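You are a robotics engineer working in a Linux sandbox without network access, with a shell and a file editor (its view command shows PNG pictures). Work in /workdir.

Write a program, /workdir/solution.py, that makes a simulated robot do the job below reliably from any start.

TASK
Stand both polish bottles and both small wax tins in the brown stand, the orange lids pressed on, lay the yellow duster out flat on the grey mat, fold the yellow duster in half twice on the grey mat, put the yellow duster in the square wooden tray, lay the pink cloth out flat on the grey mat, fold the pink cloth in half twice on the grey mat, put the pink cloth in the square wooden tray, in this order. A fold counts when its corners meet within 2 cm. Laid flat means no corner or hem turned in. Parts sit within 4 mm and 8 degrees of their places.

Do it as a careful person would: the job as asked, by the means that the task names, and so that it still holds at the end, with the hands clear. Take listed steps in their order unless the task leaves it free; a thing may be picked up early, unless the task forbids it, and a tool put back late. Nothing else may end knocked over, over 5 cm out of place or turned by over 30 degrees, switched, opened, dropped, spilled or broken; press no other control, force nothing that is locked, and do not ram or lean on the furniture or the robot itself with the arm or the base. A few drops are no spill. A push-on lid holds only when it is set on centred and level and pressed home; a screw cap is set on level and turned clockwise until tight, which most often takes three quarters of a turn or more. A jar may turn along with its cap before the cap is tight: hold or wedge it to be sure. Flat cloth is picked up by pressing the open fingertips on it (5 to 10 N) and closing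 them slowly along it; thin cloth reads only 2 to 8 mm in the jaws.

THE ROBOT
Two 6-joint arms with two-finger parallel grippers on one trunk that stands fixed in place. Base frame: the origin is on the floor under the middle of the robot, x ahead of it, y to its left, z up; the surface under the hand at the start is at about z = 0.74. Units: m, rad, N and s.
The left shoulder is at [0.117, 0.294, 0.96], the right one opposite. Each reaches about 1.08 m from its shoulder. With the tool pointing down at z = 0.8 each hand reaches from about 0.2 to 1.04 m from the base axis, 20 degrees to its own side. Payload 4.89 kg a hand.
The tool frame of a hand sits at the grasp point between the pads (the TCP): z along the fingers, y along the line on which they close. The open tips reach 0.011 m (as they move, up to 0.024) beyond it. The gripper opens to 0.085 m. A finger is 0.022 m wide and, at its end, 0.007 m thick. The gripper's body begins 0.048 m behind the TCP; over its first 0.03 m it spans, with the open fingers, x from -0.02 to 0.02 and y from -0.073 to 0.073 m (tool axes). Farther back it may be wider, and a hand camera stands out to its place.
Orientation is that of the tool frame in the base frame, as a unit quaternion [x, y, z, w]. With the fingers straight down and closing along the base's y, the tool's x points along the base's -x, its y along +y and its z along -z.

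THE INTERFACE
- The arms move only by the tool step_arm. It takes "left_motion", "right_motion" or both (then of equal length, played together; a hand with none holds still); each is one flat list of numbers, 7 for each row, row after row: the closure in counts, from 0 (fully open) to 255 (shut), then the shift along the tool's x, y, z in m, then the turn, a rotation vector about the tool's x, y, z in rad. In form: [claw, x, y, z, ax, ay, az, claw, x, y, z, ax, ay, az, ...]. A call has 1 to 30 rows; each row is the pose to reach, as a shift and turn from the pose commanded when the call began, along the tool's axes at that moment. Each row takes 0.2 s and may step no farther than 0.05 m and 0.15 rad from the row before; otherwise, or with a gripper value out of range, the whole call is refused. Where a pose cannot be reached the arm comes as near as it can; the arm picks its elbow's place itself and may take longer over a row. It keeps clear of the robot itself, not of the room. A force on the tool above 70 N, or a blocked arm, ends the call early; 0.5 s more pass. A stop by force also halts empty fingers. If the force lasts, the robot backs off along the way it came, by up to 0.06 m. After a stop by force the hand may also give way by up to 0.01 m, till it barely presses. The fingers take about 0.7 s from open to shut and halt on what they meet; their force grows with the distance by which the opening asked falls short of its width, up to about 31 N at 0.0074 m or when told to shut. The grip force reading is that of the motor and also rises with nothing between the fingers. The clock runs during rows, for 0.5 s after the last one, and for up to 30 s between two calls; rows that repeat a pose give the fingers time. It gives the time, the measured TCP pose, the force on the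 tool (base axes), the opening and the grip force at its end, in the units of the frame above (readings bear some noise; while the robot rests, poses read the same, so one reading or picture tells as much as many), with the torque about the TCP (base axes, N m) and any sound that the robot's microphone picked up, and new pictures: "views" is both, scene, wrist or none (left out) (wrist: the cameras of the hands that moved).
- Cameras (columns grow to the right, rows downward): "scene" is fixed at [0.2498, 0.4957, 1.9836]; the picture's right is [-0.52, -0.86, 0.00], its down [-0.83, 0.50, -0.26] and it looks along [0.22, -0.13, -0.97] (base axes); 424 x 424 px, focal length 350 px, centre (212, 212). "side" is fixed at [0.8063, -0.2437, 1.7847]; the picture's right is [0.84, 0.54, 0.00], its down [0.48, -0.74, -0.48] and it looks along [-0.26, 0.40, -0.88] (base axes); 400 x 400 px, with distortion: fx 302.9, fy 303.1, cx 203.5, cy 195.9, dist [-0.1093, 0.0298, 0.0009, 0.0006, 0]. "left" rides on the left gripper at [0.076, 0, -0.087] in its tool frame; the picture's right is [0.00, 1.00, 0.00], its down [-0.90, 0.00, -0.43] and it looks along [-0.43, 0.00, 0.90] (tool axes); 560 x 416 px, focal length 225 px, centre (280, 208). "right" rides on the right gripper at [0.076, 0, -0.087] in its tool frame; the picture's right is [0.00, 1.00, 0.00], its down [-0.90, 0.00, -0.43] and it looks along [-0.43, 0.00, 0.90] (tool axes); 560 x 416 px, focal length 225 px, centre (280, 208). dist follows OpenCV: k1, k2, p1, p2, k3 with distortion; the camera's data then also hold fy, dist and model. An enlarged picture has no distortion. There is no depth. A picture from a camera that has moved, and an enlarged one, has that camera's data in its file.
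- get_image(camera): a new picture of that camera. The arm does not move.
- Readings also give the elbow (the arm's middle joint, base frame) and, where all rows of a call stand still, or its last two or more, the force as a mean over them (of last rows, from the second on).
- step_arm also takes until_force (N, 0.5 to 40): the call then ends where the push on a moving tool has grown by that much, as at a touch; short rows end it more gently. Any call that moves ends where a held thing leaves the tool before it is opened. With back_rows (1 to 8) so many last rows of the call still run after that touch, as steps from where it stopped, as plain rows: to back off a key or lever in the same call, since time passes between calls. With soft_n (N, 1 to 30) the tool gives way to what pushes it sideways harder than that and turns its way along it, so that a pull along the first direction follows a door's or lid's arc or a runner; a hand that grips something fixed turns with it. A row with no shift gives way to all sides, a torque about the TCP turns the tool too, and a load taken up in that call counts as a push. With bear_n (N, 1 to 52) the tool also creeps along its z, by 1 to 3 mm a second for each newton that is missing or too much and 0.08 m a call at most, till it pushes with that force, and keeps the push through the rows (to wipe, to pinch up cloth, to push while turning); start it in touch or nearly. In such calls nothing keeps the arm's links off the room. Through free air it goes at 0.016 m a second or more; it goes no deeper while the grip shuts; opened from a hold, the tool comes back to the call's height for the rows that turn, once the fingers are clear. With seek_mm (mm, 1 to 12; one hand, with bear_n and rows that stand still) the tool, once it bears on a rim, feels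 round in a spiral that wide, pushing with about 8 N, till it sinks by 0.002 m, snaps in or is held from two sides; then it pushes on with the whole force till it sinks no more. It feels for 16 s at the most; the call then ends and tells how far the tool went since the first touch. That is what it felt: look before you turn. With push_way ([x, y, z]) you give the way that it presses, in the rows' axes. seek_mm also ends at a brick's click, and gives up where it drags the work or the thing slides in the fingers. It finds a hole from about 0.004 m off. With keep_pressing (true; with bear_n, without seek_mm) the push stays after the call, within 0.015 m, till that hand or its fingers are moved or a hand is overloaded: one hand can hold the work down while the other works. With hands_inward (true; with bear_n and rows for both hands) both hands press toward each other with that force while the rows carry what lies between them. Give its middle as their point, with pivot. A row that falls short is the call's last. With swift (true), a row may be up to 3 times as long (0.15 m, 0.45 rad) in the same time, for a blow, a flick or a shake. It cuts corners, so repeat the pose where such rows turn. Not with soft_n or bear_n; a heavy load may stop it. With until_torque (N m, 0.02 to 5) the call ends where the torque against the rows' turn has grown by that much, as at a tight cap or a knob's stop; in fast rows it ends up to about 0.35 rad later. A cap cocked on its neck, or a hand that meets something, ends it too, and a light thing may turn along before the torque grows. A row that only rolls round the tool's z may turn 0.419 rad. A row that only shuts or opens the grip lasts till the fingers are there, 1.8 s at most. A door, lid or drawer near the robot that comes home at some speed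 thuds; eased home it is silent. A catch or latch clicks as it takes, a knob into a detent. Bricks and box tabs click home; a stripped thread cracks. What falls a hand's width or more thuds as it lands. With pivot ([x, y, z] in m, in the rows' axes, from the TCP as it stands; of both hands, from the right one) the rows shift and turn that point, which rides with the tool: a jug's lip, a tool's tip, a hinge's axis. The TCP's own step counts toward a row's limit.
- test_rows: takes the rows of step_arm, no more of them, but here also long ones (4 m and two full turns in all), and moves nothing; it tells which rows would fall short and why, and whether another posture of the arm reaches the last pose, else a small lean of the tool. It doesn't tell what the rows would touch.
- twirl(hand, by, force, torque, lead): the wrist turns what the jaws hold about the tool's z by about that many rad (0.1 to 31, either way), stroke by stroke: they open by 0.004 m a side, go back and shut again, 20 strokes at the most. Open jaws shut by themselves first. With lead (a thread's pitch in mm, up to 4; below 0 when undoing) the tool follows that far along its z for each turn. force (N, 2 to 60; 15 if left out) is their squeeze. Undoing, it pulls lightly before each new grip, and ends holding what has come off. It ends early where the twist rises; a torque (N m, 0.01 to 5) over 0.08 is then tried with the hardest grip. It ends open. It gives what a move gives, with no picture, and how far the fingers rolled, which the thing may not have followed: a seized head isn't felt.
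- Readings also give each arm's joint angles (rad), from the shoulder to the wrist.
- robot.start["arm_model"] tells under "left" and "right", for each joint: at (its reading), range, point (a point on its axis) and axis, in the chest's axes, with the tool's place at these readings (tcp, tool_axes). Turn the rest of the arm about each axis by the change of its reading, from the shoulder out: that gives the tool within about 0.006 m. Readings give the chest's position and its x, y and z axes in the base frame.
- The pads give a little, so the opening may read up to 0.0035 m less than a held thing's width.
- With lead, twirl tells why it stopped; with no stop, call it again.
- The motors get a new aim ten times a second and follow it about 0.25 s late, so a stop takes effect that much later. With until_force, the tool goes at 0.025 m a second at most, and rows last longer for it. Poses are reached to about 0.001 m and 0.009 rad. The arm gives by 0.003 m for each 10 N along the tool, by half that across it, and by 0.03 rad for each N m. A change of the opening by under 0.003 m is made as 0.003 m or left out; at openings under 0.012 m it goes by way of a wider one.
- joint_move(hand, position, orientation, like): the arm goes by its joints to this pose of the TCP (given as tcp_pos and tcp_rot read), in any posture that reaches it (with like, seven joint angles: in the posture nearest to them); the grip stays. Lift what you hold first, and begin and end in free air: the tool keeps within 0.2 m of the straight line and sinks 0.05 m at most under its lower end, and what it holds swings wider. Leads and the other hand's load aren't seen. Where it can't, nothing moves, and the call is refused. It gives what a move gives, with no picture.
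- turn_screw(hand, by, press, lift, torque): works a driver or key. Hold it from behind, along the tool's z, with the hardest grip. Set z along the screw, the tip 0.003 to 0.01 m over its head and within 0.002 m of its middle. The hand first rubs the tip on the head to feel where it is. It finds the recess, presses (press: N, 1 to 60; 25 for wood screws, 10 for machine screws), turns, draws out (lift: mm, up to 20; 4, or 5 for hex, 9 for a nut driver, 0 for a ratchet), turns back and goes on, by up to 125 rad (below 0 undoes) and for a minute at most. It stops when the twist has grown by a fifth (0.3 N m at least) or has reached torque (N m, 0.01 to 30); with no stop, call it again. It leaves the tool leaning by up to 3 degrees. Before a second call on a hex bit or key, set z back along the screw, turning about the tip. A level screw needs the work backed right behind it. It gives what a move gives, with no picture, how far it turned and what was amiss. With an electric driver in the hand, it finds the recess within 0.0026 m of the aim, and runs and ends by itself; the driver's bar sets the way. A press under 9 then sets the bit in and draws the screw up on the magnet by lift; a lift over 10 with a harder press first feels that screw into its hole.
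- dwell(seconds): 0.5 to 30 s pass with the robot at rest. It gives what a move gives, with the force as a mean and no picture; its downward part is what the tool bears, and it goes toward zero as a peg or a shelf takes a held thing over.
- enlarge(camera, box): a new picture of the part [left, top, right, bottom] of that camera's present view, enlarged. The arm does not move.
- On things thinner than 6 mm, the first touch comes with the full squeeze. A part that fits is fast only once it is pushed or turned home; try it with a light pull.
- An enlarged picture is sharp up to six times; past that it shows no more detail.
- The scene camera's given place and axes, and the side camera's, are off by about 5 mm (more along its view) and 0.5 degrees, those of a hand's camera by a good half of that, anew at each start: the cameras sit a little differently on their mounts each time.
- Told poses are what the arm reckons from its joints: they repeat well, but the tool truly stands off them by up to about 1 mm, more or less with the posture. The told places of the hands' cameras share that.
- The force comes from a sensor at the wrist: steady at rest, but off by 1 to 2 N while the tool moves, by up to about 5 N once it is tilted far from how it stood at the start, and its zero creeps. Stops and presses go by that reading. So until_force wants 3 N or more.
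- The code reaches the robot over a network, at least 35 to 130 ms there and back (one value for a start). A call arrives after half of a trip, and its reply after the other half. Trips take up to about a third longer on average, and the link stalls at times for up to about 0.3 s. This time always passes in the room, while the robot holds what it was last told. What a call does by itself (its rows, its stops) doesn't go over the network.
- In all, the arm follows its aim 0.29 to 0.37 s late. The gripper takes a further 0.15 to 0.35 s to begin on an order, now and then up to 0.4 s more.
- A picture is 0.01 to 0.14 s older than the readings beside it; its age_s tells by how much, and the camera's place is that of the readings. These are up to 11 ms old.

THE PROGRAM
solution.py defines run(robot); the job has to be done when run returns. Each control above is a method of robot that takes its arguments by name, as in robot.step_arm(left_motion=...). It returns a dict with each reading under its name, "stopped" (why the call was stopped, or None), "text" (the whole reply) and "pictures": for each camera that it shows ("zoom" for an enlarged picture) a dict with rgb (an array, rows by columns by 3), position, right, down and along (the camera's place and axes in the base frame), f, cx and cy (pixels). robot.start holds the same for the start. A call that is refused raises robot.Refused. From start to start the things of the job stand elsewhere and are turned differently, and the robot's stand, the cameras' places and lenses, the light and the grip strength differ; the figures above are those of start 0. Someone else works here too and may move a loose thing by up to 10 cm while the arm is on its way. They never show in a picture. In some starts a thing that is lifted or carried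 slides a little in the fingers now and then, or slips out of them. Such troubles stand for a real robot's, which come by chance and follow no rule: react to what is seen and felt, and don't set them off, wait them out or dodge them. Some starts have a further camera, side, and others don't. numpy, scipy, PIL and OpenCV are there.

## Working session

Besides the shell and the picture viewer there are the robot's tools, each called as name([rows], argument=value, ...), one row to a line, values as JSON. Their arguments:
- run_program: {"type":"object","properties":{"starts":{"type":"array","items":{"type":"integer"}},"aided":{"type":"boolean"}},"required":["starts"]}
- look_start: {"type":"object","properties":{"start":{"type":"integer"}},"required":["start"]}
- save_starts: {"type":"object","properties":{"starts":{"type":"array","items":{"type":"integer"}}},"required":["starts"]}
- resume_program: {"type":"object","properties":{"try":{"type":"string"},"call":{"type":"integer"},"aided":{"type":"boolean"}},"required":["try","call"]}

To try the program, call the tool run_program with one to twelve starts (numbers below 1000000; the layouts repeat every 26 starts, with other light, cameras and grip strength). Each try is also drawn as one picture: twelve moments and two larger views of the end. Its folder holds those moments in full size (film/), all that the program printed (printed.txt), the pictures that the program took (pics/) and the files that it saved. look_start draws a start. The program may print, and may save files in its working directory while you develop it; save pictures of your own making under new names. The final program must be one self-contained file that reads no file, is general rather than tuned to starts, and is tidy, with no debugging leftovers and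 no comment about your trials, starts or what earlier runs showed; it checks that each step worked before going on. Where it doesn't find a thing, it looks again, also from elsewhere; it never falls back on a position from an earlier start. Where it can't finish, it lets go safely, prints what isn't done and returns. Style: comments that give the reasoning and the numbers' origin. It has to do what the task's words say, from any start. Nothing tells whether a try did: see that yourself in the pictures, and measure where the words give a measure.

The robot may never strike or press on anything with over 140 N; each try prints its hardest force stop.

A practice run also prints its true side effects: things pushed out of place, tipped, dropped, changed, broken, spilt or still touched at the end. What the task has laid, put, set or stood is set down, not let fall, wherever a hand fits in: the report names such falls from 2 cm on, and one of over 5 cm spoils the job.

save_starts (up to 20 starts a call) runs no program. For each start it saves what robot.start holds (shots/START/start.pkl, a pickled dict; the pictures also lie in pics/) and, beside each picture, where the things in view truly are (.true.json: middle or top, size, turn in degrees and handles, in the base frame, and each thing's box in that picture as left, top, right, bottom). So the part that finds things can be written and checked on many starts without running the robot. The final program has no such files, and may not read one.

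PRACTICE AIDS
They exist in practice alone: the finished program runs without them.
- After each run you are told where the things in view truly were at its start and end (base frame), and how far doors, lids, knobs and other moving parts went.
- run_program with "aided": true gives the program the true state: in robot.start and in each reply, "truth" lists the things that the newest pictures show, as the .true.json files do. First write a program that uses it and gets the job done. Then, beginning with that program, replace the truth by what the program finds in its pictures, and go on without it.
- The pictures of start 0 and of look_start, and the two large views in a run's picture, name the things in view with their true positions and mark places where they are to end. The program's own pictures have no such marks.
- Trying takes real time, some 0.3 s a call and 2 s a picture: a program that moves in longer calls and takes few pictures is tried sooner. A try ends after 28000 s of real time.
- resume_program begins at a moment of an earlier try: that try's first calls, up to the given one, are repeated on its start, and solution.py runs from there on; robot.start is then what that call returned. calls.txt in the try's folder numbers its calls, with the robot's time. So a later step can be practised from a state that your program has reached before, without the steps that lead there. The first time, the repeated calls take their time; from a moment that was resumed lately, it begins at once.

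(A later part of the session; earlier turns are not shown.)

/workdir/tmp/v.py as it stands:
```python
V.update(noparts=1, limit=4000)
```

```bash
cd /workdir; cat src/50_scan*; cat src/90_run*
```

```text
# ---------------------------------------------------------------------------------------------
# Seeing a cloth: its outline and its height, from several views of one hand camera
# ---------------------------------------------------------------------------------------------
@dataclass(frozen=True)
class Fabric:
    name: str
    fringe: float       # by how much its colour shows it wider than it is

    def colour(self, red, blue, light):
        """By log colour ratios against the mat. Where the pink one's stripes cross it is nearly
        neutral, but twice as bright as the mat."""
        if self is YELLOW:
            return (blue < -0.55) & (red > 0.03) & (red < -0.45 * blue)
        return (red > np.where(light > 0.45, 0.035, 0.11)) & (blue > -0.085)


YELLOW, PINK = Fabric('yellow duster', 0.0), Fabric('pink cloth', 0.002)
SHORT, LONG = 0.293, 0.315      # the sides of either cloth, measured in pictures of it lying flat
STEP = 0.002        # spacing of the points of an outline


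def sweep_heights(views, cloths, grid, levels):
    """For each cell the level on which the views' fine textures agree best, and how well.

    The cloth's edge and its shadow would drown the weave, so the texture is taken apart from them.
    """
    grains = []
    for view, cloth in zip(views, cloths):
        sizes = np.array([0.00078, 0.0033]) * view.lens[0, 0] / (view.place[2] - levels[0])     # the weave's, in pixels
        grains.append((view.grain(cloth, *sizes) + view.grain(~cloth, *sizes)) * view.free())
    scores = []
    for z in levels:
        maps = [grid.draw(view, grain, z) for view, grain in zip(views, grains)]
        joint, apart = sum(maps) ** 2, sum(m * m for m in maps)
        ratios = [cv2.GaussianBlur(joint, (0, 0), window) / (cv2.GaussianBlur(apart, (0, 0), window) + 0.05)
                  for window in np.array([0.0025, 0.006]) / grid.cell]
        scores.append((sum(ratios) / 2 - 1) / (len(views) - 1))
    scores = np.array(scores)
    best = np.clip(scores.argmax(axis=0), 1, len(levels) - 2)
    samples = [np.take_along_axis(scores, (best + k)[None], 0)[0] for k in (-1, 0, 1)]
    return np.interp(best + peak_shift(*samples), np.arange(len(levels)), levels), samples[1]


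def largest_patch(mask):
    """The largest connected part of a mask, with its holes filled, and its contour in cells."""
    mask = cv2.morphologyEx(mask.astype(np.uint8), cv2.MORPH_OPEN, np.ones((3, 3), np.uint8))
    contours = cv2.findContours(mask, cv2.RETR_EXTERNAL, cv2.CHAIN_APPROX_NONE)[0]
    if not contours:
        raise Trouble('the cloth is not in view')
    contour = max(contours, key=cv2.contourArea)
    return cv2.drawContours(np.zeros_like(mask), [contour], 0, 1, -1) > 0, contour[:, 0]


@dataclass
class Corner:
    """A tip of the outline. merit, 0 to 1, tells how much it looks like a bare corner of the cloth."""
    index: int
    xy: np.ndarray
    arms: tuple     # the ways that the outline takes from here, forward and backward
    angle: float
    merit: float


def crossing(a, b):
    """Where two lines meet, each given as a point and a direction."""
    normals = np.array([across(a[1]), across(b[1])])
    return np.linalg.lstsq(normals, [normals[0] @ a[0], normals[1] @ b[0]], rcond=None)[0]


class Hem:
    """One of the four sides of a cloth that lies more or less open, or of a folded one."""

    def __init__(self, points, rim):
        self.points, self.rim = points, rim
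        core = np.float32(points[len(points) // 8:-(len(points) // 8)] * 1000)
        line = cv2.fitLine(core, cv2.DIST_L1, 0, 0.01, 0.01).ravel().astype(float)
        self.along = line[:2] * np.sign(line[:2] @ (points[-1] - points[0]))
        self.inward = across(self.along)
        self.line = (line[2:] / 1000, self.along)

    def join(self, before, after):
        """Its ends are where its line meets those of its neighbours."""
        self.ends = np.array([crossing(before.line, self.line), crossing(self.line, after.line)])
        self.length = dist(*self.ends)
        self.middle = self.ends.mean(axis=0)

    def at(self, run):
        """The point of the outline that far along from the first end."""
        return self.points[np.argmin(np.abs((self.points - self.ends[0]) @ self.along - run))]

    def line_near(self, end):
        """The line that it follows from 25 to 75 mm off one of its ends."""
        points = self.points[np.abs(np.abs((self.points - end) @ self.along) - 0.05) < 0.025]
        return self.line if len(points) < 8 else (points.mean(axis=0), unit(points[-4:].mean(axis=0) - points[:4].mean(axis=0)))


class Tip:
    """The outermost point of a corner. A curled one is too small for the map of heights, but its
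    height shows by how far its silhouette reaches in each view."""

    def __init__(self, scan, hem, before):
        outward, near = -unit(hem.inward + before.inward), hem.ends[0]
        ways = np.array([turned(outward, angle) for angle in (-0.4, -0.2, 0, 0.2, 0.4)])
        shapes = [view.ground(silhouette, scan.floor) for view, silhouette in zip(scan.views, scan.silhouettes)]
        reaches = np.array([(shape @ ways.T).max(axis=0) for shape in shapes])
        slants = np.array([ways @ (near - view.place[:2]) / (view.place[2] - scan.floor) for view in scan.views])
        change = slants - slants.mean(axis=0)
        self.height = float(np.clip(np.sum(change * reaches) / np.sum(change ** 2), 0, 0.04))
        self.xy = np.linalg.lstsq(ways, np.mean(reaches - self.height * slants, axis=0), rcond=None)[0]
        # It falls short of where its two hems would meet. A square tip is 8 mm wide 4 mm from its end.
        self.short = (crossing(hem.line_near(near), before.line_near(near)) - self.xy) @ outward
        self.width = np.median([np.ptp(shape[shape @ outward > (shape @ outward).max() - 0.004] @ across(outward)) for shape in shapes])
        self.curl = np.hypot(self.height, max(self.short, 0))
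        self.turned_in = self.short + (self.width - self.height) / 2 > 0.011


class Scan:
    """The cloth as it lies. The outline runs anticlockwise; rim is the height just inside it."""

    def __init__(self, views, grey, fabric, centre, half, floor=MAT_Z):
        self.views, self.grey, self.fabric = views, grey, fabric
        self.grid = grid = Grid(centre, half, 0.001)
        levels = floor + np.r_[np.arange(-0.006, 0.03, 0.001), np.arange(0.03, 0.07, 0.0015)]
        cloths = [cv2.morphologyEx(fabric.colour(*view.chroma(grey)).astype(np.uint8), cv2.MORPH_CLOSE,
                                   np.ones((3, 3), np.uint8)) > 0 for view in views]
        self.floor, self.silhouettes = floor, [largest_patch(cloth)[1] for cloth in cloths]
        z, self.trust = sweep_heights(views, cloths, grid, levels)
        z = cv2.medianBlur(z.astype(np.float32), 5)
        seen = [grid.draw(view, view.free(), z) for view in views]
        votes = sum(s * grid.draw(view, np.float32(cloth), z) for view, cloth, s in zip(views, cloths, seen))
        self.mask, contour = largest_patch(cv2.GaussianBlur(votes / np.maximum(sum(seen), 1), (0, 0), 1) > 0.55)
        self.photo = grid.draw(views[0], views[0].rgb, z)  # dev
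        self.area = self.mask.sum() * grid.cell ** 2
        self.middle = grid.points()[self.mask].mean(axis=0)
        self.height = z - self.ground(z, floor)
        self.trace(contour)
        self.corners = self.find_corners()

    def ground(self, z, floor):
        """The bare surface round the cloth as the cameras see it, so that their errors cancel."""
        gap = cv2.distanceTransform((~self.mask).astype(np.uint8), cv2.DIST_L2, 3) * self.grid.cell
        bare = (gap > 0.012) & (gap < 0.05) & (self.trust > 0.5) & (np.abs(z - floor) < 0.005)
        if bare.sum() < 2000:
            return floor
        terms = np.dstack([self.grid.points() - self.middle, np.ones(z.shape)])
        fit = least_squares(lambda c: terms[bare][::7] @ c - z[bare][::7], [0, 0, floor], loss='cauchy', f_scale=0.001)
        return terms @ fit.x

    def trace(self, contour):
        line = self.grid.xy(contour[::-1] if cv2.contourArea(contour, oriented=True) < 0 else contour)
        line = sum(np.roll(line, k, axis=0) for k in range(-2, 3)) / 5
        line = np.vstack([line, line[:1]])
        run = np.r_[0, np.cumsum(np.linalg.norm(np.diff(line, axis=0), axis=1))]
        marks = np.arange(0, run[-1] - STEP / 2, STEP)
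        self.outline = np.column_stack([np.interp(marks, run, line[:, k]) for k in (0, 1)])
        chord = np.roll(self.outline, -4, axis=0) - np.roll(self.outline, 4, axis=0)
        self.inward = across(chord.T).T / np.linalg.norm(chord, axis=1, keepdims=True)
        self.rim, self.band = self.inside(0.004, 0.012), self.inside(0.008, 0.024)

    def inside(self, near, far):
        """For each point of the outline, the cloth's height between two distances inward."""
        heights = np.median([self.grid.read(self.height, self.outline + depth * self.inward)
                             for depth in np.linspace(near, far, 5)], axis=0)
        return np.median([np.roll(heights, k) for k in range(-3, 4)], axis=0)

    def stretch(self, start, count, values=None):
        """count points of the outline (or their values) from start on; backward if count < 0."""
        values = self.outline if values is None else values
        return values[(start + np.sign(count) * np.arange(abs(count))) % len(values)]

    def find_corners(self):
        ahead, behind = (np.roll(self.outline, -k, axis=0) - self.outline for k in (9, -9))
        angles = (bearing(behind.T) - bearing(ahead.T)) % (2 * np.pi)
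        least = np.min([np.roll(angles, k) for k in range(-8, 9)], axis=0)
        corners = []
        for index in np.flatnonzero((angles == least) & (angles < 2.5)):
            arms, wobble, lines = [], 0, []
            for sense in (1, -1):
                points = self.stretch(index + 3 * sense, 15 * sense)
                arm = unit(points[-4:].mean(axis=0) - points[:4].mean(axis=0))
                wobble = max(wobble, np.ptp(points @ across(arm)))
                arms.append(arm)
                lines.append((points.mean(axis=0), arm))
            angle = (bearing(arms[1]) - bearing(arms[0])) % (2 * np.pi)
            meet = crossing(*lines)
            blunt = dist(meet, self.outline[index])
            rim = np.percentile(self.stretch(index - 14, 29, self.rim), 80)
            # A bare corner is square, sharp, straight-sided and lies low; a fold stands over 10 mm high.
            doubt = np.array([(abs(angle - np.pi / 2) - 0.12) / 0.3, (blunt - 0.004) / 0.005,
                              (wobble - 0.002) / 0.004, (rim - 0.004) / 0.005])
            merit = float(np.exp(-np.sum(np.maximum(doubt, 0) ** 2)))
            corners.append(Corner(index, meet if blunt < 0.005 else self.outline[index], tuple(arms), angle, merit))
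        return corners

    @cached_property
    def hems(self):
        """The outline cut into four, anticlockwise, at its farthest points along the diagonals."""
        tilt = np.radians(cv2.minAreaRect(np.float32(self.outline * 1000))[2])
        cuts = [int(np.argmax(self.outline @ way(tilt + (k + 0.5) * np.pi / 2))) for k in range(4)]
        counts = np.maximum((np.roll(cuts, -1) - cuts) % len(self.outline), 12) + 1
        hems = [Hem(self.stretch(cut, n), self.stretch(cut, n, self.rim)) for cut, n in zip(cuts, counts)]
        for k, hem in enumerate(hems):
            hem.join(hems[k - 1], hems[(k + 1) % 4])
        return hems

    @cached_property
    def tips(self):
        """For each side, the tip of the corner at which it begins."""
        return [Tip(self, self.hems[k], self.hems[k - 1]) for k in range(4)]

    def side(self, outward):
        """The index of the side that faces this way."""
        return int(np.argmin([hem.inward @ outward for hem in self.hems]))

    def breadth(self, k, near):
        """How far side k lies from the opposite one, at the most, within 5 cm of a point."""
        hem, opposite = self.hems[k], self.hems[k - 2]
        runs = np.abs((hem.points - near) @ hem.along)
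        return ((hem.points[runs < runs.min() + 0.05] - opposite.line[0]) @ opposite.inward).max() - self.fabric.fringe

    def peak(self, near, radius):
        """The cloth's greatest height round a point, bar the highest tenth, which may be noise."""
        inside = self.mask & (np.linalg.norm(self.grid.points() - near, axis=2) < radius) & (self.trust > 0.3)
        return np.percentile(self.height[inside], 90) if inside.any() else 0.0

    def picture(self, truth=None, marks=()):  # dev
        a = self.photo[:, :, ::-1].copy()  # dev
        b = cv2.applyColorMap(np.clip((self.height + 0.002) / 0.024 * 255, 0, 255).astype('u1'), cv2.COLORMAP_TURBO)  # dev
        b[~self.mask] //= 3  # dev
        px = lambda p: tuple(int(round(x)) for x in self.grid.cells(np.array(p)[:2]))  # dev
        for p, r in zip(self.outline, self.rim):  # dev
            cv2.circle(a, px(p), 0, (0, 255, 0) if r < 0.005 else (255, 255, 0) if r < 0.008 else (0, 0, 255), -1)  # dev
        for c in self.corners:  # dev
            cv2.putText(a, '%d' % (c.merit * 99), px(c.xy), 0, 0.45, (255, 255, 255), 1)  # dev
        for i, p in enumerate(truth['own_corners'] if truth else []):  # dev
            cv2.circle(b, px(p), 5, (255, 255, 255), 1); cv2.putText(b, '%d' % i, px(np.array(p)[:2] + 0.005), 0, 0.45, (255, 255, 255), 1)  # dev
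        for p, d in marks:  # dev
            cv2.line(a, px(p - d), px(p + d), (255, 0, 0), 2)  # dev
        pad = lambda m: cv2.copyMakeBorder(m, *[max(0, x) for n in m.shape[:2] for x in ((520 - n) // 2, 520 - n - (520 - n) // 2)], 0)[:520, :520]  # dev
        return np.vstack([pad(a), pad(b)])  # dev


@dataclass
class Flaw:
    """A place where a flat cloth would reach, and how far inward of it the cloth really begins."""
    xy: np.ndarray
    inward: np.ndarray
    depth: float
    offset: np.ndarray      # from the cloth's middle

    def among(self, treated):
        """Whether it has been treated before and has not got much better since."""
        same = [old for old in treated if old.inward @ self.inward > 0.8 and dist(old.offset, self.offset) < 0.06]
        return bool(same) and self.depth > min(old.depth for old in same) - 0.009


class Sheet:
    """The rectangle that the cloth would cover if all of it lay flat.

    Where the cloth is short, either of two opposite sides could be the one that is turned in. A
    true hem lies lower than a fold, and a side that has been ironed in vain is likelier a true hem.
    """

    def __init__(self, scan, ironed=()):
        self.scan = scan
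        trust = 1 / (1 + (np.maximum(scan.band, 0) / 0.007) ** 2)
        trust *= 1 + 0.35 * np.any([scan.inward @ flaw.inward > 0.9 for flaw in ironed], axis=0)
        best = -np.inf
        sides = np.array([SHORT, LONG])
        for hem, half, anchor in itertools.product(scan.hems, (sides / 2, sides[::-1] / 2), np.ndindex(2, 2)):
            axes = np.array([hem.along, hem.inward])
            local = scan.outline @ axes.T
            low, high = np.percentile(local, [6, 94], axis=0)
            middle = np.where(anchor, high - half, low + half)
            out = (np.abs(local - middle) - half).max(axis=1)
            score = trust @ np.exp(-(out / 0.004) ** 2) - 2 * np.sum(out > 0.007)
            if score > best:
                best, self.axes, self.half, self.middle, self.beyond = score, axes, half, middle @ axes, out.max()

    def clip(self, xy, margin):
        return self.middle + np.clip(self.axes @ (xy - self.middle), margin - self.half, self.half - margin) @ self.axes

    def flaws(self, ironed):
        """Deepest first, 7 cm apart. A hem that is turned in is short by 20 mm or more, a corner by
        10 mm and blunt. One that has been ironed may still curl up, and be short by up to 15 mm."""
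        runs = np.linspace(-1, 1, 13)
        spots = {(a, b) for run in runs for end in (-1, 1) for a, b in ((run, end), (end, run))}
        found = []
        for spot in sorted(spots):
            xy = self.middle + (self.half * spot) @ self.axes
            edge = self.scan.outline[np.argmin(np.linalg.norm(self.scan.outline - xy, axis=1))]
            flaw = Flaw(xy, unit(edge - xy), dist(edge, xy), xy - self.middle)
            limit = 0.0155 if any(dist(old.offset, flaw.offset) < 0.05 for old in ironed) else 0.012
            if any(tip.turned_in and dist(tip.xy, xy) < 0.03 for tip in self.scan.tips):
                limit = 0.009
            if flaw.depth > limit and not self.scan.grid.read(self.scan.mask, xy):
                found.append(flaw)
        flaws = []
        for flaw in sorted(found, key=lambda flaw: -flaw.depth):
            if all(dist(flaw.xy + flaw.depth * flaw.inward, other.xy + other.depth * other.inward) > 0.07 for other in flaws):
                flaws.append(flaw)
        return flaws


# ---------------------------------------------------------------------------------------------
# The job
# ---------------------------------------------------------------------------------------------
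PATIENCE = 26000    # s of real time, of the 28000 that the job may take


def run(robot):
    deadline = time.time() + PATIENCE
    deadline = time.time() + V.get('limit', 3300)  # dev
    rig = Rig(robot)
    hands = Hands(rig)
    hands.chance = np.random.default_rng(int(robot.start['pictures']['scene']['position'][0] * 1e5))  # dev
    try:
        rig.survey()
        pickle.dump((rig.mount, rig.grey, rig.mat), open('rig.pkl', 'wb'))  # dev
        tray = Tray(rig)
        tray.find()
    except Trouble as trouble:
        print('Nothing is done:', trouble)
        return
    parts = Parts(rig, tray)
    try:
        if V.get('noparts'): rig.boxes['parts'] = (np.r_[rig.mat + [-0.32, -0.6], 0], np.r_[rig.mat + [-0.04, -0.275], 0.83]); parts.stand = rig.mat + [-0.015, -0.411]; raise Trouble('skipped')  # dev
        parts.run()
    except Trouble as trouble:
        print('Not done:', trouble)
        note('PARTSFAILED', trouble)  # dev
    note('parts done', rig.state['time'], time.time() - _T0)  # dev
    along = way(np.pi / 2) if parts.along is None else parts.along
    rig.keep_clear_of('stand', parts.stand, along, STAND_HALF, SEAT[LID] + LID.height)
    rig.keep_clear_of('bottles', parts.stand - 0.07 * along, along, (0.045, 0.012), SEAT[BOTTLE] + BOTTLE.height - 0.006)
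    for fabric in (YELLOW, PINK):
        note('CLOTH', fabric.name)  # dev
        try:
            Cloth(rig, hands, tray, fabric).run(deadline)
            tray.level += 0.012     # four layers as they lie
            note('DONE')  # dev
        except Trouble as trouble:
            print('Not done:', trouble)
            note('FAILED', trouble)  # dev
    with suppress(Trouble):
        rig.travel({hand: rig.park(hand) for hand in HANDS}, JAW)
    note('end', rig.state['time'], time.time() - _T0)  # dev
```

```bash
cd /workdir; cat src/55_hands*; cat build.sh dev.sh
```

```text
# ---------------------------------------------------------------------------------------------
# Moves with cloth. Their poses give the fingertips: their middle, and their lowest edge's height.
# ---------------------------------------------------------------------------------------------
TIPS = tip_reach(0.0)
BLADE = 0.029           # pushed at its edge, the cloth stands up in the jaws from about this far in
PLEAT = 0.016           # the jaws' opening at which a pleat has risen fully
RELEASE_Z = 0.016       # let go this high, a fingertip meets the standing hem with some leverage
# Shut on nothing the jaws read up to 1.2 mm; on one layer from 1.6, on two 2.3, on four 3.2 mm.
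ONE_LAYER, FOUR_LAYERS = 0.0014, 0.0029
V = dict()  # dev


@dataclass
class Grip:
    """A pinch: the middle of the open jaws, and the line of closing, which points into the cloth."""
    xy: np.ndarray
    inward: np.ndarray
    gap: float
    force: float = 6.0      # with which the fingertips bear down
    tilt: float = 0.0       # the inner finger is the lower one by this angle
    least: float = ONE_LAYER    # what the shut jaws have to read
    most: float = JAW
    pleat: float = 0.0      # with both fingers on flat cloth: the opening at which bearing down ends
    hump: float = 0.0       # how much cloth a first stroke gathers, to make a taller pleat

    def holds(self, reading):
        return self.least <= reading <= self.most


def edge_grip(edge, inward, depth=BLADE, **options):
    """One finger comes down on the cloth and the other on the mat, 7 mm off the edge."""
    gap = depth + 0.007
    return Grip(edge + (depth - gap / 2) * inward, inward, gap, **options)


def sole(poses, gap):
    """How far the lowest edge of leaning fingertips lies under their middle."""
    return np.abs(frames(poses)[:, 2, :2]) @ [0.011, gap / 2 + 0.007]


def lay_curve(length, drag):
    """(ground covered, height) for laying down a cloth that hangs this long.

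    At first the lower edge just trails, which unrolls it.
    """
    return np.array([[0, length + 0.025], [0.15 * drag, length + 0.002], [drag, 0.88 * length],
                     [0.4 * length + 0.93 * drag, 0.54 * length + 0.011],
                     [length + 0.82 * drag, RELEASE_Z + 0.012], [length + drag + 0.005, RELEASE_Z]])


@dataclass
class Plan:
    """A move with cloth for one hand or two: from the pinches up, and then down to the release."""
    grips: dict
    starts: dict
    up: dict
    down: dict
    pull: np.ndarray        # the way that the hands go at the end
    turn: float = 0.0       # by how much the cloth is turned on the way
    hem: bool = False       # whether a hem is held, which has to be stroked down at the end
    fold: bool = False      # whether a pleat is held, which the front finger has to slip out from under

    def leads(self, side):
        """Whether that side of the cloth, as it lies now, is to the fore on the way down."""
        return turned(side, self.turn) @ self.pull > 0

    def leave(self, end):
        """The open fingers' way from the release on. A hem keeps the bend that it had in the jaws;
        the rear finger lays it over and presses it."""
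        half = max(grip.gap for grip in self.grips.values()) / 2
        steps = ([(half, RELEASE_Z - 0.003), (half + 0.010, 0.008), (half + 0.015, 0.004), (half + 0.015, -0.006)] if self.hem
                 else [(0.025, RELEASE_Z + 0.02)] if self.fold else [])
        return [at_height(shifted(end, run * self.pull), MAT_Z + z) for run, z in steps]

    def whole(self):
        """All its poses, from a place over and beside the pinches on. Two hands may not get any
        farther apart than they began, so their way down is gone through that way as well."""
        paths = {}
        for hand, start in self.starts.items():
            down = [*self.down[hand], *self.leave(self.down[hand][-1])[:3]]
            paths[hand] = [*self.approach(hand), start, *self.up[hand], *down]
            if len(self.starts) == 2 and self.widening() > 0.01:
                paths[hand] += list(shifted(down[::-1], self.up[hand][-1][:2] - down[0][:2]))
        return paths

    def widening(self):
        return dist(self.down[LEFT][0][:2], self.down[RIGHT][0][:2]) - dist(self.starts[LEFT][:2], self.starts[RIGHT][:2])

    def approach(self, hand):
        outward = self.starts[hand][:2] - np.mean([q[:2] for q in self.starts.values()], axis=0)
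        aside = unit(outward) * np.clip(0.13 - np.linalg.norm(outward), 0, 0.05)
        return shifted(raised(self.starts[hand], 0.11), aside), raised(self.starts[hand], 0.05)


class Hands:
    """Plans such moves and carries them out."""

    def __init__(self, rig):
        self.rig = rig
        self.chance = np.random.default_rng(0)      # varies near-equal choices, so no dead end repeats

    # ----- planning

    def pinch_poses(self, hand, grip, turn=0.0, lean=(0, 0)):
        """The fingertips' poses for a grip, either way round. They lean as near as they can to
        lean, but only about the line of closing, so that both tips stay on the ground."""
        neutral = heading(hand, grip.xy) - turn / 2
        first = neutral + wrap(bearing(grip.inward) - np.pi / 2 - neutral, np.pi)
        found = []
        for yaw in (first, first - np.pi * np.sign(first - neutral + 1e-9)):
            leans = way(yaw) @ lean + np.array([0, 1, -1, 2, -2, 3, -3, 4, -4, 5, -5]) * 0.11
            poses = np.array([pose(grip.xy, MAT_Z, yaw, by * way(yaw) - grip.tilt * grip.inward)
                              for by in leans if abs(by) < 0.6])
            arms = [Posture(hand, backed(q, TIPS)) for q in (poses, raised(poses, 0.05))]
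            good = np.all([arm.in_reach() for arm in arms], axis=0)
            good &= arms[0].room(self.rig.corner, self.rig.boxes.values()) > 0.006
            found += list(poses[good][:1])
        return found

    def tool_paths(self, paths, step, gap=None):
        """Dense paths of the TCPs for waypoints of the fingertips."""
        dense = {hand: within_reach(hand, path, TIPS) for hand, path in blend(paths, step).items()}
        for hand, path in dense.items():
            path[:, 2] += sole(path, self.rig.opening[hand] if gap is None else gap)
        return dense

    def strain(self, plan):
        """What speaks against a plan: lean, wrist roll, or no room at all."""
        for paths, step in ((plan.down, 1.0), (plan.whole(), 0.09))[not plan.fold:]:    # the quick test first
            dense = self.tool_paths(paths, step, 0.0)
            if self.rig.clearance(dense, {hand: self.rig.park(hand) for hand in HANDS}) < 0.006:
                return np.inf
        leans = [np.linalg.norm(path[:, 4:], axis=1).max() for path in dense.values()]
        rolls = [np.abs(Posture(hand, path).roll).max() for hand, path in dense.items()]
        return sum(leans) + 2 * max(0, max(leans) - 0.5) + 0.1 * sum(rolls)

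    def easiest(self, options):
        """Of (handicap, plan) pairs the plan with the least handicap and strain, or None."""
        ranked = []
        for handicap, plan in options:
            least = sum(np.linalg.norm(q[4:]) + 0.1 * max(abs(heading(hand, p) - p[3]) for p in (q, plan.down[hand][-1]))
                        for hand, q in plan.starts.items())
            handicap += 0.05 * self.chance.normal()
            ranked.append((handicap + least, handicap, plan))
        best = (np.inf, None)
        for bound, handicap, plan in sorted(ranked, key=lambda option: option[0])[:600]:
            if bound < best[0]:
                best = min(best, (handicap + self.strain(plan), plan), key=lambda option: option[0])
        note('  plans', len(ranked), round(best[0], 2))  # dev
        return best[1]

    def slides(self, grip, slide, turn=0.0):
        """Ways for either hand to bear on the cloth at the grip, turn it and slide it along the ground."""
        for hand in HANDS:
            for start in self.pinch_poses(hand, grip, turn):
                path = [pose(grip.xy, MAT_Z, start[3] + by, turned(start[4:], by)) for by in (turn / 2, turn) if turn]
                path.append(shifted(path[-1] if turn else start, slide))
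                # A lean along the line of closing, for the sake of reach, would lift one fingertip.
                rock = np.abs((within_reach(hand, path, TIPS) - path)[:, 4:] @ turned(grip.inward, turn)).max()
                yield 0.6 * dist(self.rig.pose(hand)[:3], start[:3]) + 4 * rock, Plan(
                    {hand: grip}, {hand: start}, {hand: []}, {hand: path}, unit(slide), turn)

    def hangs(self, grips, curve, width, line, pull, tip=0.0):
        """Ways to lift a cloth by the grips (given by hand), let it hang over line and lay it down
        by the curve along pull. Two hands end up abreast, width apart, and lean away from each
        other as need be. With tip the fingers point backward by that angle on the way down."""
        middle = np.mean([grip.xy for grip in grips.values()], axis=0)
        fold = any(grip.pleat or grip.hump for grip in grips.values())
        if len(grips) == 2:
            now = bearing(grips[LEFT].xy - grips[RIGHT].xy)
            turns = [wrap(bearing(then) - now) for then in (across(pull), -across(pull))
                     if min(np.sin(now), then[1]) > -0.75]      # else the arms would cross
            turns = [turn for turn in turns if abs(turn) < 2.0]
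            leans = (0, 0.2, 0.35)
        else:
            (hand, grip), = grips.items()
            now, turns, leans = 0, [wrap(bearing(pull) - bearing(sense * grip.inward)) for sense in (1, -1)], [0]
        for turn, apart in itertools.product(turns, leans):
            outs = {hand: (len(grips) - 1) * SIDE[hand] * way(now) for hand in grips}
            ways = [self.pinch_poses(hand, grip, turn, -apart * outs[hand]) for hand, grip in grips.items()]
            for starts in itertools.product(*ways):
                plan = Plan(grips, dict(zip(grips, starts)), {}, {}, pull, turn, hem=not fold, fold=fold)
                for hand, start in plan.starts.items():
                    grip, out = grips[hand], outs[hand]
                    lean = -apart * out
                    yaw = start[3] + turn - wrap(start[3] + turn - bearing(across(pull)), np.pi)
                    plan.up[hand] = [pose(middle + t * (line - middle) + dist(grip.xy, middle) * turned(out, t * turn),
                                          MAT_Z + (curve[0, 1] + 0.035 if t else 0.7 * curve[0, 1] + 0.012),
                                          start[3] + t * (yaw - start[3]), turned(lean, t * turn)) for t in np.linspace(0, 1, 7)]
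                    plan.down[hand] = [tipped(pose(line + run * pull + width / 2 * turned(out, turn), MAT_Z + z, yaw, turned(lean, turn)),
                                              -tip * (1 if z > 0.04 else 0.5) * pull) for run, z in curve]
                yield 0.15 * abs(turn) + apart, plan

    # ----- acting

    def tips(self, hand):
        q = self.rig.pose(hand)
        return raised(backed(q, -TIPS), -sole(q, self.rig.opening[hand])[0])

    def go(self, paths, step=0.04, **options):
        """Moves the fingertips on from where they are. A cloth that slips out is not chased: the
        move ends as planned, over the mat, and the next look shows what has become of it."""
        paths = {hand: [self.tips(hand), *np.atleast_2d(path)] for hand, path in paths.items()}
        return self.rig.move(self.tool_paths(paths, step), step=0.049, despite_loss=True, **options)

    def hover(self, plan, gap):
        rig, hands = self.rig, list(plan.starts)
        goals = {hand: rig.park(hand) for hand in HANDS}
        goals.update({hand: within_reach(hand, plan.approach(hand)[0], TIPS) for hand in hands})
        rig.travel(goals, gap, floor=0.88)
        self.go({hand: plan.approach(hand)[1] for hand in hands})

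    def press(self, poses, force):
        """Comes down on the cloth gently and bears on it."""
        rig = self.rig
        self.go({hand: raised(q, -0.004) for hand, q in poses.items()}, 0.005, until_force=4)
        if any(self.tips(hand)[2] > MAT_Z + 0.024 for hand in poses):
            raise Trouble('the fingers have met something above the cloth')
        rig.move({hand: rig.pose(hand) for hand in poses}, hold=2, despite_loss=True, bear_n=force)

    def jaws(self, hands, gaps, rise=0.0, **options):
        """Takes the jaws through these openings, a row each, with the hands in place or raised."""
        rig = self.rig
        rig.move({hand: [np.r_[raised(rig.pose(hand), rise), gap] for gap in gaps] for hand in hands}, despite_loss=True, **options)

    def pinch(self, plan):
        """Presses the open fingertips down, shuts them slowly and checks the catch a little higher."""
        rig, grip = self.rig, next(iter(plan.grips.values()))
        self.hover(plan, grip.gap)
        self.press(plan.starts, grip.force)
        self.peek(plan, 'pressed')  # dev
        note('  bear', rig.state['time'], [(float(self.tips(h)[2].round(4)), float(rig.force(h)[2])) for h in plan.starts])  # dev
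        if grip.hump:
            self.jaws(plan.starts, grip.gap - grip.hump * np.array([0.25, 0.5, 0.75, 1, 1]), bear_n=grip.force)
            self.jaws(plan.starts, (grip.gap - grip.hump, grip.gap, grip.gap), 0.009)
            self.press(plan.starts, grip.force)
        if grip.pleat:      # once it stands, fingers that bore down any longer would drag it askew
            self.jaws(plan.starts, np.linspace(grip.gap, grip.pleat, 6)[1:], bear_n=grip.force)
            self.jaws(plan.starts, (grip.pleat, grip.pleat, grip.pleat / 2, 0, 0), 0.004)
        else:
            self.jaws(plan.starts, (*np.linspace(grip.gap, 0.01, 7)[1:], 0, 0), bear_n=grip.force)
        note('  shut', rig.state['time'], [(float(self.tips(h)[2].round(4)), float(rig.force(h)[2]), rig.gap(h)) for h, g in plan.grips.items()])  # dev
        self.go({hand: [raised(self.tips(hand), z) for z in (0.004, 0.008, 0.012, 0.025)] for hand in plan.starts})
        note('  lifted', rig.state['time'], [(rig.gap(h), rig.state[h + '_grip_force']) for h in plan.starts])  # dev
        self.peek(plan, 'lifted')  # dev
        if not all(grip.holds(rig.gap(hand)) for hand, grip in plan.grips.items()):
            self.go({hand: at_height(self.tips(hand), MAT_Z + RELEASE_Z) for hand in plan.starts})
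            raise Trouble('a pinch caught too little or too much')

    def peek(self, plan, tag=''):  # dev
        if not V.get('peek'): return  # dev
        hand = V.get('peeker') if V.get('peeker') in plan.starts else list(plan.starts)[0]; im = self.rig.look(hand, [100, 60, 460, 328]).rgb[:, :, ::-1]  # dev
        cv2.imwrite('peek_%s_%03d_%s.jpg' % (V['tag'], V.setdefault('n', 0), tag), cv2.resize(im, (360, 268), interpolation=cv2.INTER_AREA)); V['n'] += 1  # dev
        t = next((t for t in self.rig.truth or [] if t['name'] == V.get('name')), None)  # dev
        mid = self.tips(hand)[:3] * [1, 1, 0] + [0, 0, MAT_Z]; ax = turned(plan.pull, -plan.turn) if tag in ('pressed', 'risen', 'lifted') else plan.pull  # dev
        if t: note('    @', tag, ((np.array(t['own_corners']) - mid) @ np.array([[*ax, 0], [*across(ax), 0], [0, 0, 1]]).T * 1000).round().astype(int).tolist())  # dev

    def stretch(self, plan):
        """Draws the hands apart till the cloth between them is taut, and fits the way down to that."""
        self.go({hand: at_height(plan.down[hand][0], self.tips(hand)[2]) for hand in HANDS}, 0.003, until_force=3)
        line = self.tips(LEFT)[:2] - self.tips(RIGHT)[:2]
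        narrower = dist(plan.down[LEFT][0][:2], plan.down[RIGHT][0][:2]) - np.linalg.norm(line) + 0.003
        note('  stretch', self.rig.state['time'], np.linalg.norm(line), narrower, [(self.rig.force(h), self.rig.gap(h)) for h in HANDS])  # dev
        for hand in HANDS:
            plan.down[hand] = shifted(plan.down[hand], -SIDE[hand] * narrower / 2 * unit(line))

    def release(self, plan):
        """Leaves what has been laid down."""
        rig, hands = self.rig, list(plan.starts)
        note('  laid', rig.state['time'], [rig.gap(h) for h in hands])  # dev
        self.peek(plan, 'laid')  # dev
        rig.set_gap(hands, max(grip.gap for grip in plan.grips.values()), despite_loss=True)
        if plan.hem:
            self.go({hand: plan.leave(self.tips(hand)) for hand in hands}, 0.005, until_force=4)
        elif plan.fold:
            self.go({hand: plan.leave(self.tips(hand)) for hand in hands}, 0.01)
        rig.withdraw(hands, 0.09)

    def drag(self, plan):
        """Slides the cloth as it lies: the pads grip it better than the mat does."""
        (hand, grip), = plan.grips.items()
        self.hover(plan, grip.gap)
        self.press(plan.starts, grip.force)
        path = self.tool_paths({hand: [plan.starts[hand], *plan.down[hand]]}, 0.012)[hand]
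        sunk = self.tips(hand)[2] - MAT_Z
        self.rig.move({hand: raised(path, sunk)}, despite_loss=True, bear_n=grip.force)
        self.rig.withdraw([hand], 0.07)

    def iron(self, plan):
        """The inner finger pins the cloth and stays put; the outer one, as the jaws open and the
        hand follows, lays back what is turned over."""
        (hand, grip), = plan.grips.items()
        self.hover(plan, grip.gap)
        self.press(plan.starts, grip.force)
        start, rows = self.rig.pose(hand), []
        for run in np.arange(0.002, dist(plan.down[hand][-1][:2], grip.xy) + 0.0005, 0.002):
            gap = grip.gap + 2 * run
            rise = tip_reach(gap) - tip_reach(grip.gap) + np.sin(grip.tilt) * run
            rows.append(np.r_[backed(shifted(start, run * plan.pull), rise), gap])
        self.rig.move({hand: rows}, despite_loss=True, bear_n=grip.force)
        self.peek(plan)  # dev
        self.rig.withdraw([hand], 0.07)

    def let_go(self, safe):
        """After trouble: brings what may hang from the hands down toward a safe place, and leaves."""
        rig = self.rig
        shut = [hand for hand in HANDS if rig.opening[hand] < 0.01 and rig.gap(hand) >= ONE_LAYER]
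        if shut and min(self.tips(hand)[2] for hand in shut) > MAT_Z + 0.04:
            to_safe = safe - np.mean([self.tips(hand)[:2] for hand in shut], axis=0)
            for share in (1, 0.5, 0):
                over = {hand: shifted(self.tips(hand), share * to_safe) for hand in shut}
                paths = {hand: [self.tips(hand), q, at_height(q, MAT_Z + 0.03)] for hand, q in over.items()}
                if rig.clearance(self.tool_paths(paths, 0.04)) > -0.005:
                    with suppress(Trouble):
                        self.go({hand: path[1:] for hand, path in paths.items()})
                    break
        for hand in HANDS:
            with suppress(Trouble):
                if rig.opening[hand] < 0.03:
                    rig.set_gap([hand], 0.04, despite_loss=True)
            with suppress(Trouble):
                if rig.pose(hand)[2] < 0.85:
                    rig.withdraw([hand], 0.09)
#!/bin/bash
# ./build.sh exp/x.py : dev build with that main;  ./build.sh dev : real main with logs;  ./build.sh final
cd /workdir
case "$1" in
 final) cat src/*.py | grep -v '# dev$' | python3 -c "
import sys,re
s=sys.stdin.read(); s=re.sub(r'\n{4,}','\n\n\n',s); print(s.rstrip())" > solution.py ;;
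 dev) cat src/*.py > solution.py ;;
 *) cat src/*.py "$@" > solution.py ;;
esac
python3 -m py_compile solution.py && cp solution.py tmp/sol.py
#!/bin/bash
# ./dev.sh "noparts=1, limit=1800"
cd /workdir; echo "V.update($1)" > tmp/v.py; ./build.sh tmp/v.py
```

```bash
cd /workdir; sed -n 280,480p src/60_cloth.py
```

```text
    def pinch(self, scan, plan):
        self.show(scan, plan)  # dev
        try:
            self.hands.pinch(plan)
        except Trouble:
            self.missed += [grip.xy for hand, grip in plan.grips.items()
                            if self.rig.opening[hand] > 0 or not grip.holds(self.rig.gap(hand))]
            raise
        self.missed = []

    def hang(self, scan, plan):
        self.pinch(scan, plan)
        self.dragged, self.ironed, self.repairs, self.slid, self.shifts, self.misfits = [], [], 0, False, 0, []
        self.turn_marks(plan.turn)
        self.hands.go(plan.up, 0.035)
        if len(plan.grips) == 2 and plan.widening() > 0.01:
            self.hands.stretch(plan)
        self.hands.go({hand: path[:3] for hand, path in plan.down.items()}, 0.015 if plan.fold else 0.03)
        self.hands.go({hand: path[3:] for hand, path in plan.down.items()}, 0.03)
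        self.hands.release(plan)
        self.hung_from = np.mean([path[-1][:2] for path in plan.down.values()], axis=0)
        hung = np.mean([path[0][2] for path in plan.down.values()]) - MAT_Z - 0.025
        self.place = self.hung_from - (hung / 2 - 0.015) * plan.pull
        self.open_sides = [*self.open_sides, -plan.pull] if plan.fold else []

    def turn_marks(self, angle):
        self.open_sides = [turned(side, angle) for side in self.open_sides]
        self.curls = [(turned(side, angle), curl) for side, curl in self.curls]

    def misses(self, grip):
        return sum(dist(grip.xy, xy) < 0.027 for xy in self.missed)

    def fresh(self, grip):
        """A factor against grips that have just failed, with some chance in it."""
        return 0.4 ** self.misses(grip) * np.exp(0.1 * self.hands.chance.normal())

    def adapted(self, grip, doubled=False):
        """An edge grip misses where a lower layer sticks out, so the next try goes deeper. Of a
        cloth that lies doubled it must take one layer alone, unless that keeps failing."""
        return replace(grip, xy=grip.xy + 0.011 * (self.misses(grip) % 3) * grip.inward,
                       most=FOUR_LAYERS if doubled and len(self.missed) < 4 else JAW)

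    def hangs_by_two(self, grips, length, width):
        """The longer the drag, the surer is the lowest hem to unroll."""
        for order, k, drag in itertools.product((grips, grips[::-1]), range(4), (0.10, 0.05)):
            pull, curve = way(k * np.pi / 2), lay_curve(length, drag)
            line = self.line(curve, pull, self.site - (drag + BLADE) / 2 * pull)
            for handicap, plan in self.hands.hangs(dict(zip(HANDS, order)), curve, width, line, pull):
                yield handicap + 8 * (0.10 - drag), plan

    def spread(self, scan):
        """Hangs the cloth from the most promising pair of places, or else from one, and lays it down."""
        on_mat = np.all(np.abs(scan.middle - self.rig.mat) < MAT_HALF)
        pairs = [(worth * self.fresh(a) * self.fresh(b), a, b, whole)
                 for worth, a, b, whole in (rank_pairs(scan, self.hung_from) if on_mat else ())]
        tried = []
        for worth, a, b, whole in sorted(pairs, key=lambda pair: -pair[0]):
            if worth < 0.11 / (1 + self.hangs_by_one) or len(tried) > 7:
                break
            if any(dist(a.xy, c.xy) + dist(b.xy, d.xy) < 0.03 for c, d in tried):
                continue
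            tried.append((a, b))
            span = dist(a.xy, b.xy)
            taut = whole and span > SHORT - 2 * INSET_GRIP - 0.012
            width = span if taut else min(span + (0.2 if whole else 0.08), LONG - 2 * INSET_GRIP)
            # Laid down with its other face up, the cloth has the held hem turned over. That is
            # worth it only now and then, to bring a stubborn fold from below to the top.
            lead = (a.inward + b.inward) * (1 if self.hangs_in_vain % 3 == 2 else -1)
            grips = [self.adapted(grip, whole and scan.area < 0.56 * SHORT * LONG) for grip in (a, b)]
            plan = self.hands.easiest(
                (handicap + 1.5 * (not plan.leads(lead)), plan)
                for handicap, plan in self.hangs_by_two(grips, LONG - BLADE if whole else 0.33, width))
            if plan:
                note('PAIR', round(worth, 2), whole, round(span, 2), plan.pull.round(), 'flip' if plan.leads(a.inward + b.inward) else 'plain', round(dist(plan.down[LEFT][0][:2], plan.down[LEFT][-1][:2]), 2))  # dev
                self.hang(scan, plan)
                self.hangs_by_one = 0
                return
        if tried and dist(scan.middle, self.site) > 0.05 and not self.slid:
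            self.slid = True
            note('NUDGE', (self.site - scan.middle).round(3))  # dev
            if self.slide(scan, self.site - scan.middle):
                return
        self.spread_by_one(scan, self.single_grips(scan))

    def single_grips(self, scan):
        """Tips of the outline, best first: hung from a corner the cloth shows the opposite one.
        The tip farthest from where it last hung is a corner. Pinches from above come last."""
        options = []
        for corner in scan.corners:
            grip = edge_grip(corner.xy, unit(corner.arms[0] + corner.arms[1]), BLADE + 0.006)
            far = dist(corner.xy, self.hung_from)
            options.append(((0.2 + corner.merit) * (0.3 + cleanness(scan, grip)) * (0.1 + far) ** 2 * self.fresh(grip), self.adapted(grip)))
        tips = [grip for _, grip in sorted(options, key=lambda option: -option[0])]
        spot = scan.middle + 0.012 * self.hands.chance.normal(size=2)
        if tips and len(self.missed) < 2:
            spot = tips[0].xy + 0.03 * unit(scan.middle - tips[0].xy)
        from_above = [Grip(spot, way(k * np.pi / 4), 0.05, 9) for k in range(4)]
        # A tight heap only slides away from a finger at its edge.
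        tight = scan.area < 0.25 * SHORT * LONG
        return from_above + tips if (len(self.missed) % 3 < 2) == tight else tips + from_above

    def spread_by_one(self, scan, grips):
        """One hand draws the cloth across the mat, best from right to left: that leaves its lowest
        corner lying bare where both hands can reach it."""
        curve = lay_curve(0.39, 0.03)
        for grip in grips:
            plan = self.hands.easiest(
                (handicap + 0.4 * (pull[1] < 0) + 1.5 * plan.leads(grip.inward) * (grip.gap < 0.05), plan)
                for hand in HANDS for pull in (way(np.pi / 2), way(-np.pi / 2))
                for handicap, plan in self.hands.hangs({hand: grip}, curve, 0, self.line(curve, pull, self.site - 0.03 * pull), pull))
            if plan:
                note('ONE', list(plan.starts), plan.pull.round(), grip.gap, round(plan.turn, 1), plan.leads(grip.inward))  # dev
                self.hang(scan, plan)
                self.hangs_by_one += 1
                return
        raise Trouble('no grip on the %s is within reach' % self.fabric.name)

    # ----- making it quite flat

    def on_mat(self, points, margin=0.0):
        return bool(np.all(np.abs(points - self.rig.mat) < MAT_HALF - margin))

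    def is_flat(self, scan):
        return scan.area > 0.95 * SHORT * LONG and not Sheet(scan).flaws(self.ironed)

    def flatten(self, scan):
        """A crease outlasts hanging, so a cloth that is open but for its rim is mended where it lies.
        From above, a part turned under looks much like one turned over: each gets both cures."""
        sheet = Sheet(scan)
        if all(flaw.among(self.ironed) for flaw in sheet.flaws(self.ironed)):
            sheet = Sheet(scan, self.ironed)
        flaws = sheet.flaws(self.ironed)
        note('  flaws', round(sheet.beyond, 3), [(round(f.depth, 3), round(np.degrees(bearing(-f.inward)))) for f in flaws])  # dev
        if scan.area > 0.76 * SHORT * LONG and sheet.beyond < 0.015 and flaws and flaws[0].depth < 0.085:
            self.repairs += 1
            if self.repairs < 8 and (self.draw_out(scan, flaws) or self.iron(sheet, flaws)):
                return
            self.hangs_in_vain += 1
        self.spread(scan)

    def slide(self, scan, shift):
        """Slides the cloth by shift, with the fingers just behind its leading edge. False if out of reach."""
        ahead = (scan.outline - scan.middle) @ unit(shift)
        off_line = np.abs((scan.outline - scan.middle) @ across(unit(shift)))
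        spot = scan.middle + (ahead[off_line < 0.02].max() - 0.05) * unit(shift)
        plan = self.hands.easiest(option for k in range(4)
                                  for option in self.hands.slides(Grip(spot, way(k * np.pi / 4), 0.03, 4), shift))
        if plan:
            self.show(scan, plan)  # dev
            self.hands.drag(plan)
            self.place, self.hung_from = self.place + shift, self.hung_from + shift
        return bool(plan)

    def draw_out(self, scan, flaws):
        """Slides the cloth away from its flaws: what is turned under stays behind and unrolls,
        at half the pace of the cloth."""
        open_flaws = [flaw for flaw in flaws if not flaw.among(self.dragged)]
        best = (0.008, None)
        for angle, run in itertools.product(np.arange(16) * np.pi / 8, (0.05, 0.07, 0.09, 0.12)):
            shift = run * way(angle)
            gain = sum(np.clip(shift @ flaw.inward / 2 - 0.008, 0, flaw.depth + 0.008) * (way(angle) @ flaw.inward)
                       for flaw in open_flaws)
            gain -= 0.3 * sum(np.clip(-shift @ flaw.inward / 2, 0, flaw.depth) for flaw in flaws)
            gain -= 0.04 * dist(scan.middle + shift, self.site) + 0.006 * (not self.on_mat(scan.outline + shift, 0.005))
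            if gain > best[0] and self.on_mat(scan.outline[(scan.inward @ shift) < -0.3 * run] + shift, -0.012):
                best = (gain, shift)
        if best[1] is None:
            return False
        note('DRAG', best[1].round(3), round(best[0], 3))  # dev
        self.dragged += [flaw for flaw in open_flaws if best[1] @ flaw.inward > 0.03]
        return self.slide(scan, best[1])

    def iron(self, sheet, flaws):
        """Lays back each flap from above; the pinning finger comes down 24 mm inside its free edge."""
        done = []
        for flaw in [flaw for flaw in flaws if not flaw.among(self.ironed)][:5]:
            pin, gap = flaw.depth + np.clip(flaw.depth, 0.018, 0.04) + 0.024, 0.013
            grip = Grip(sheet.clip(flaw.xy + (pin - gap / 2) * flaw.inward, 0.016), flaw.inward, gap, 5, tilt=0.08)
            plan = self.hands.easiest(self.hands.slides(grip, -(min(pin, JAW - 0.002) - gap) / 2 * flaw.inward))
            if plan:
                note('IRON', round(flaw.depth, 3), round(np.degrees(bearing(-flaw.inward))), list(plan.starts))  # dev
                self.marks = getattr(self, 'marks', []) + list(plan.grips.values())  # dev
                self.hands.iron(plan)
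                done.append(flaw)
        self.show(sheet.scan, Plan(dict(enumerate(getattr(self, 'marks', []))), 0, 0, 0, 0)); self.marks = []  # dev
        self.ironed += done
        return bool(done)

    def bring_near(self, scan):
        """Slides the cloth to the site, well on the mat and within reach of both hands."""
        note('NUDGE', (self.site - scan.middle).round(3))  # dev
        if dist(scan.middle, self.site) < 0.015 or not self.slide(scan, self.site - scan.middle):
            self.spread(scan)

    # ----- folding

    def is_strip(self, scan):
        """Halved, the cloth is 157 mm wide at both ends; an offset of its layers adds half of itself."""
        free = scan.side(self.open_sides[0])
        return (0.45 < scan.area / (SHORT * LONG) < 0.56 and scan.hems[free].length > 0.275
```

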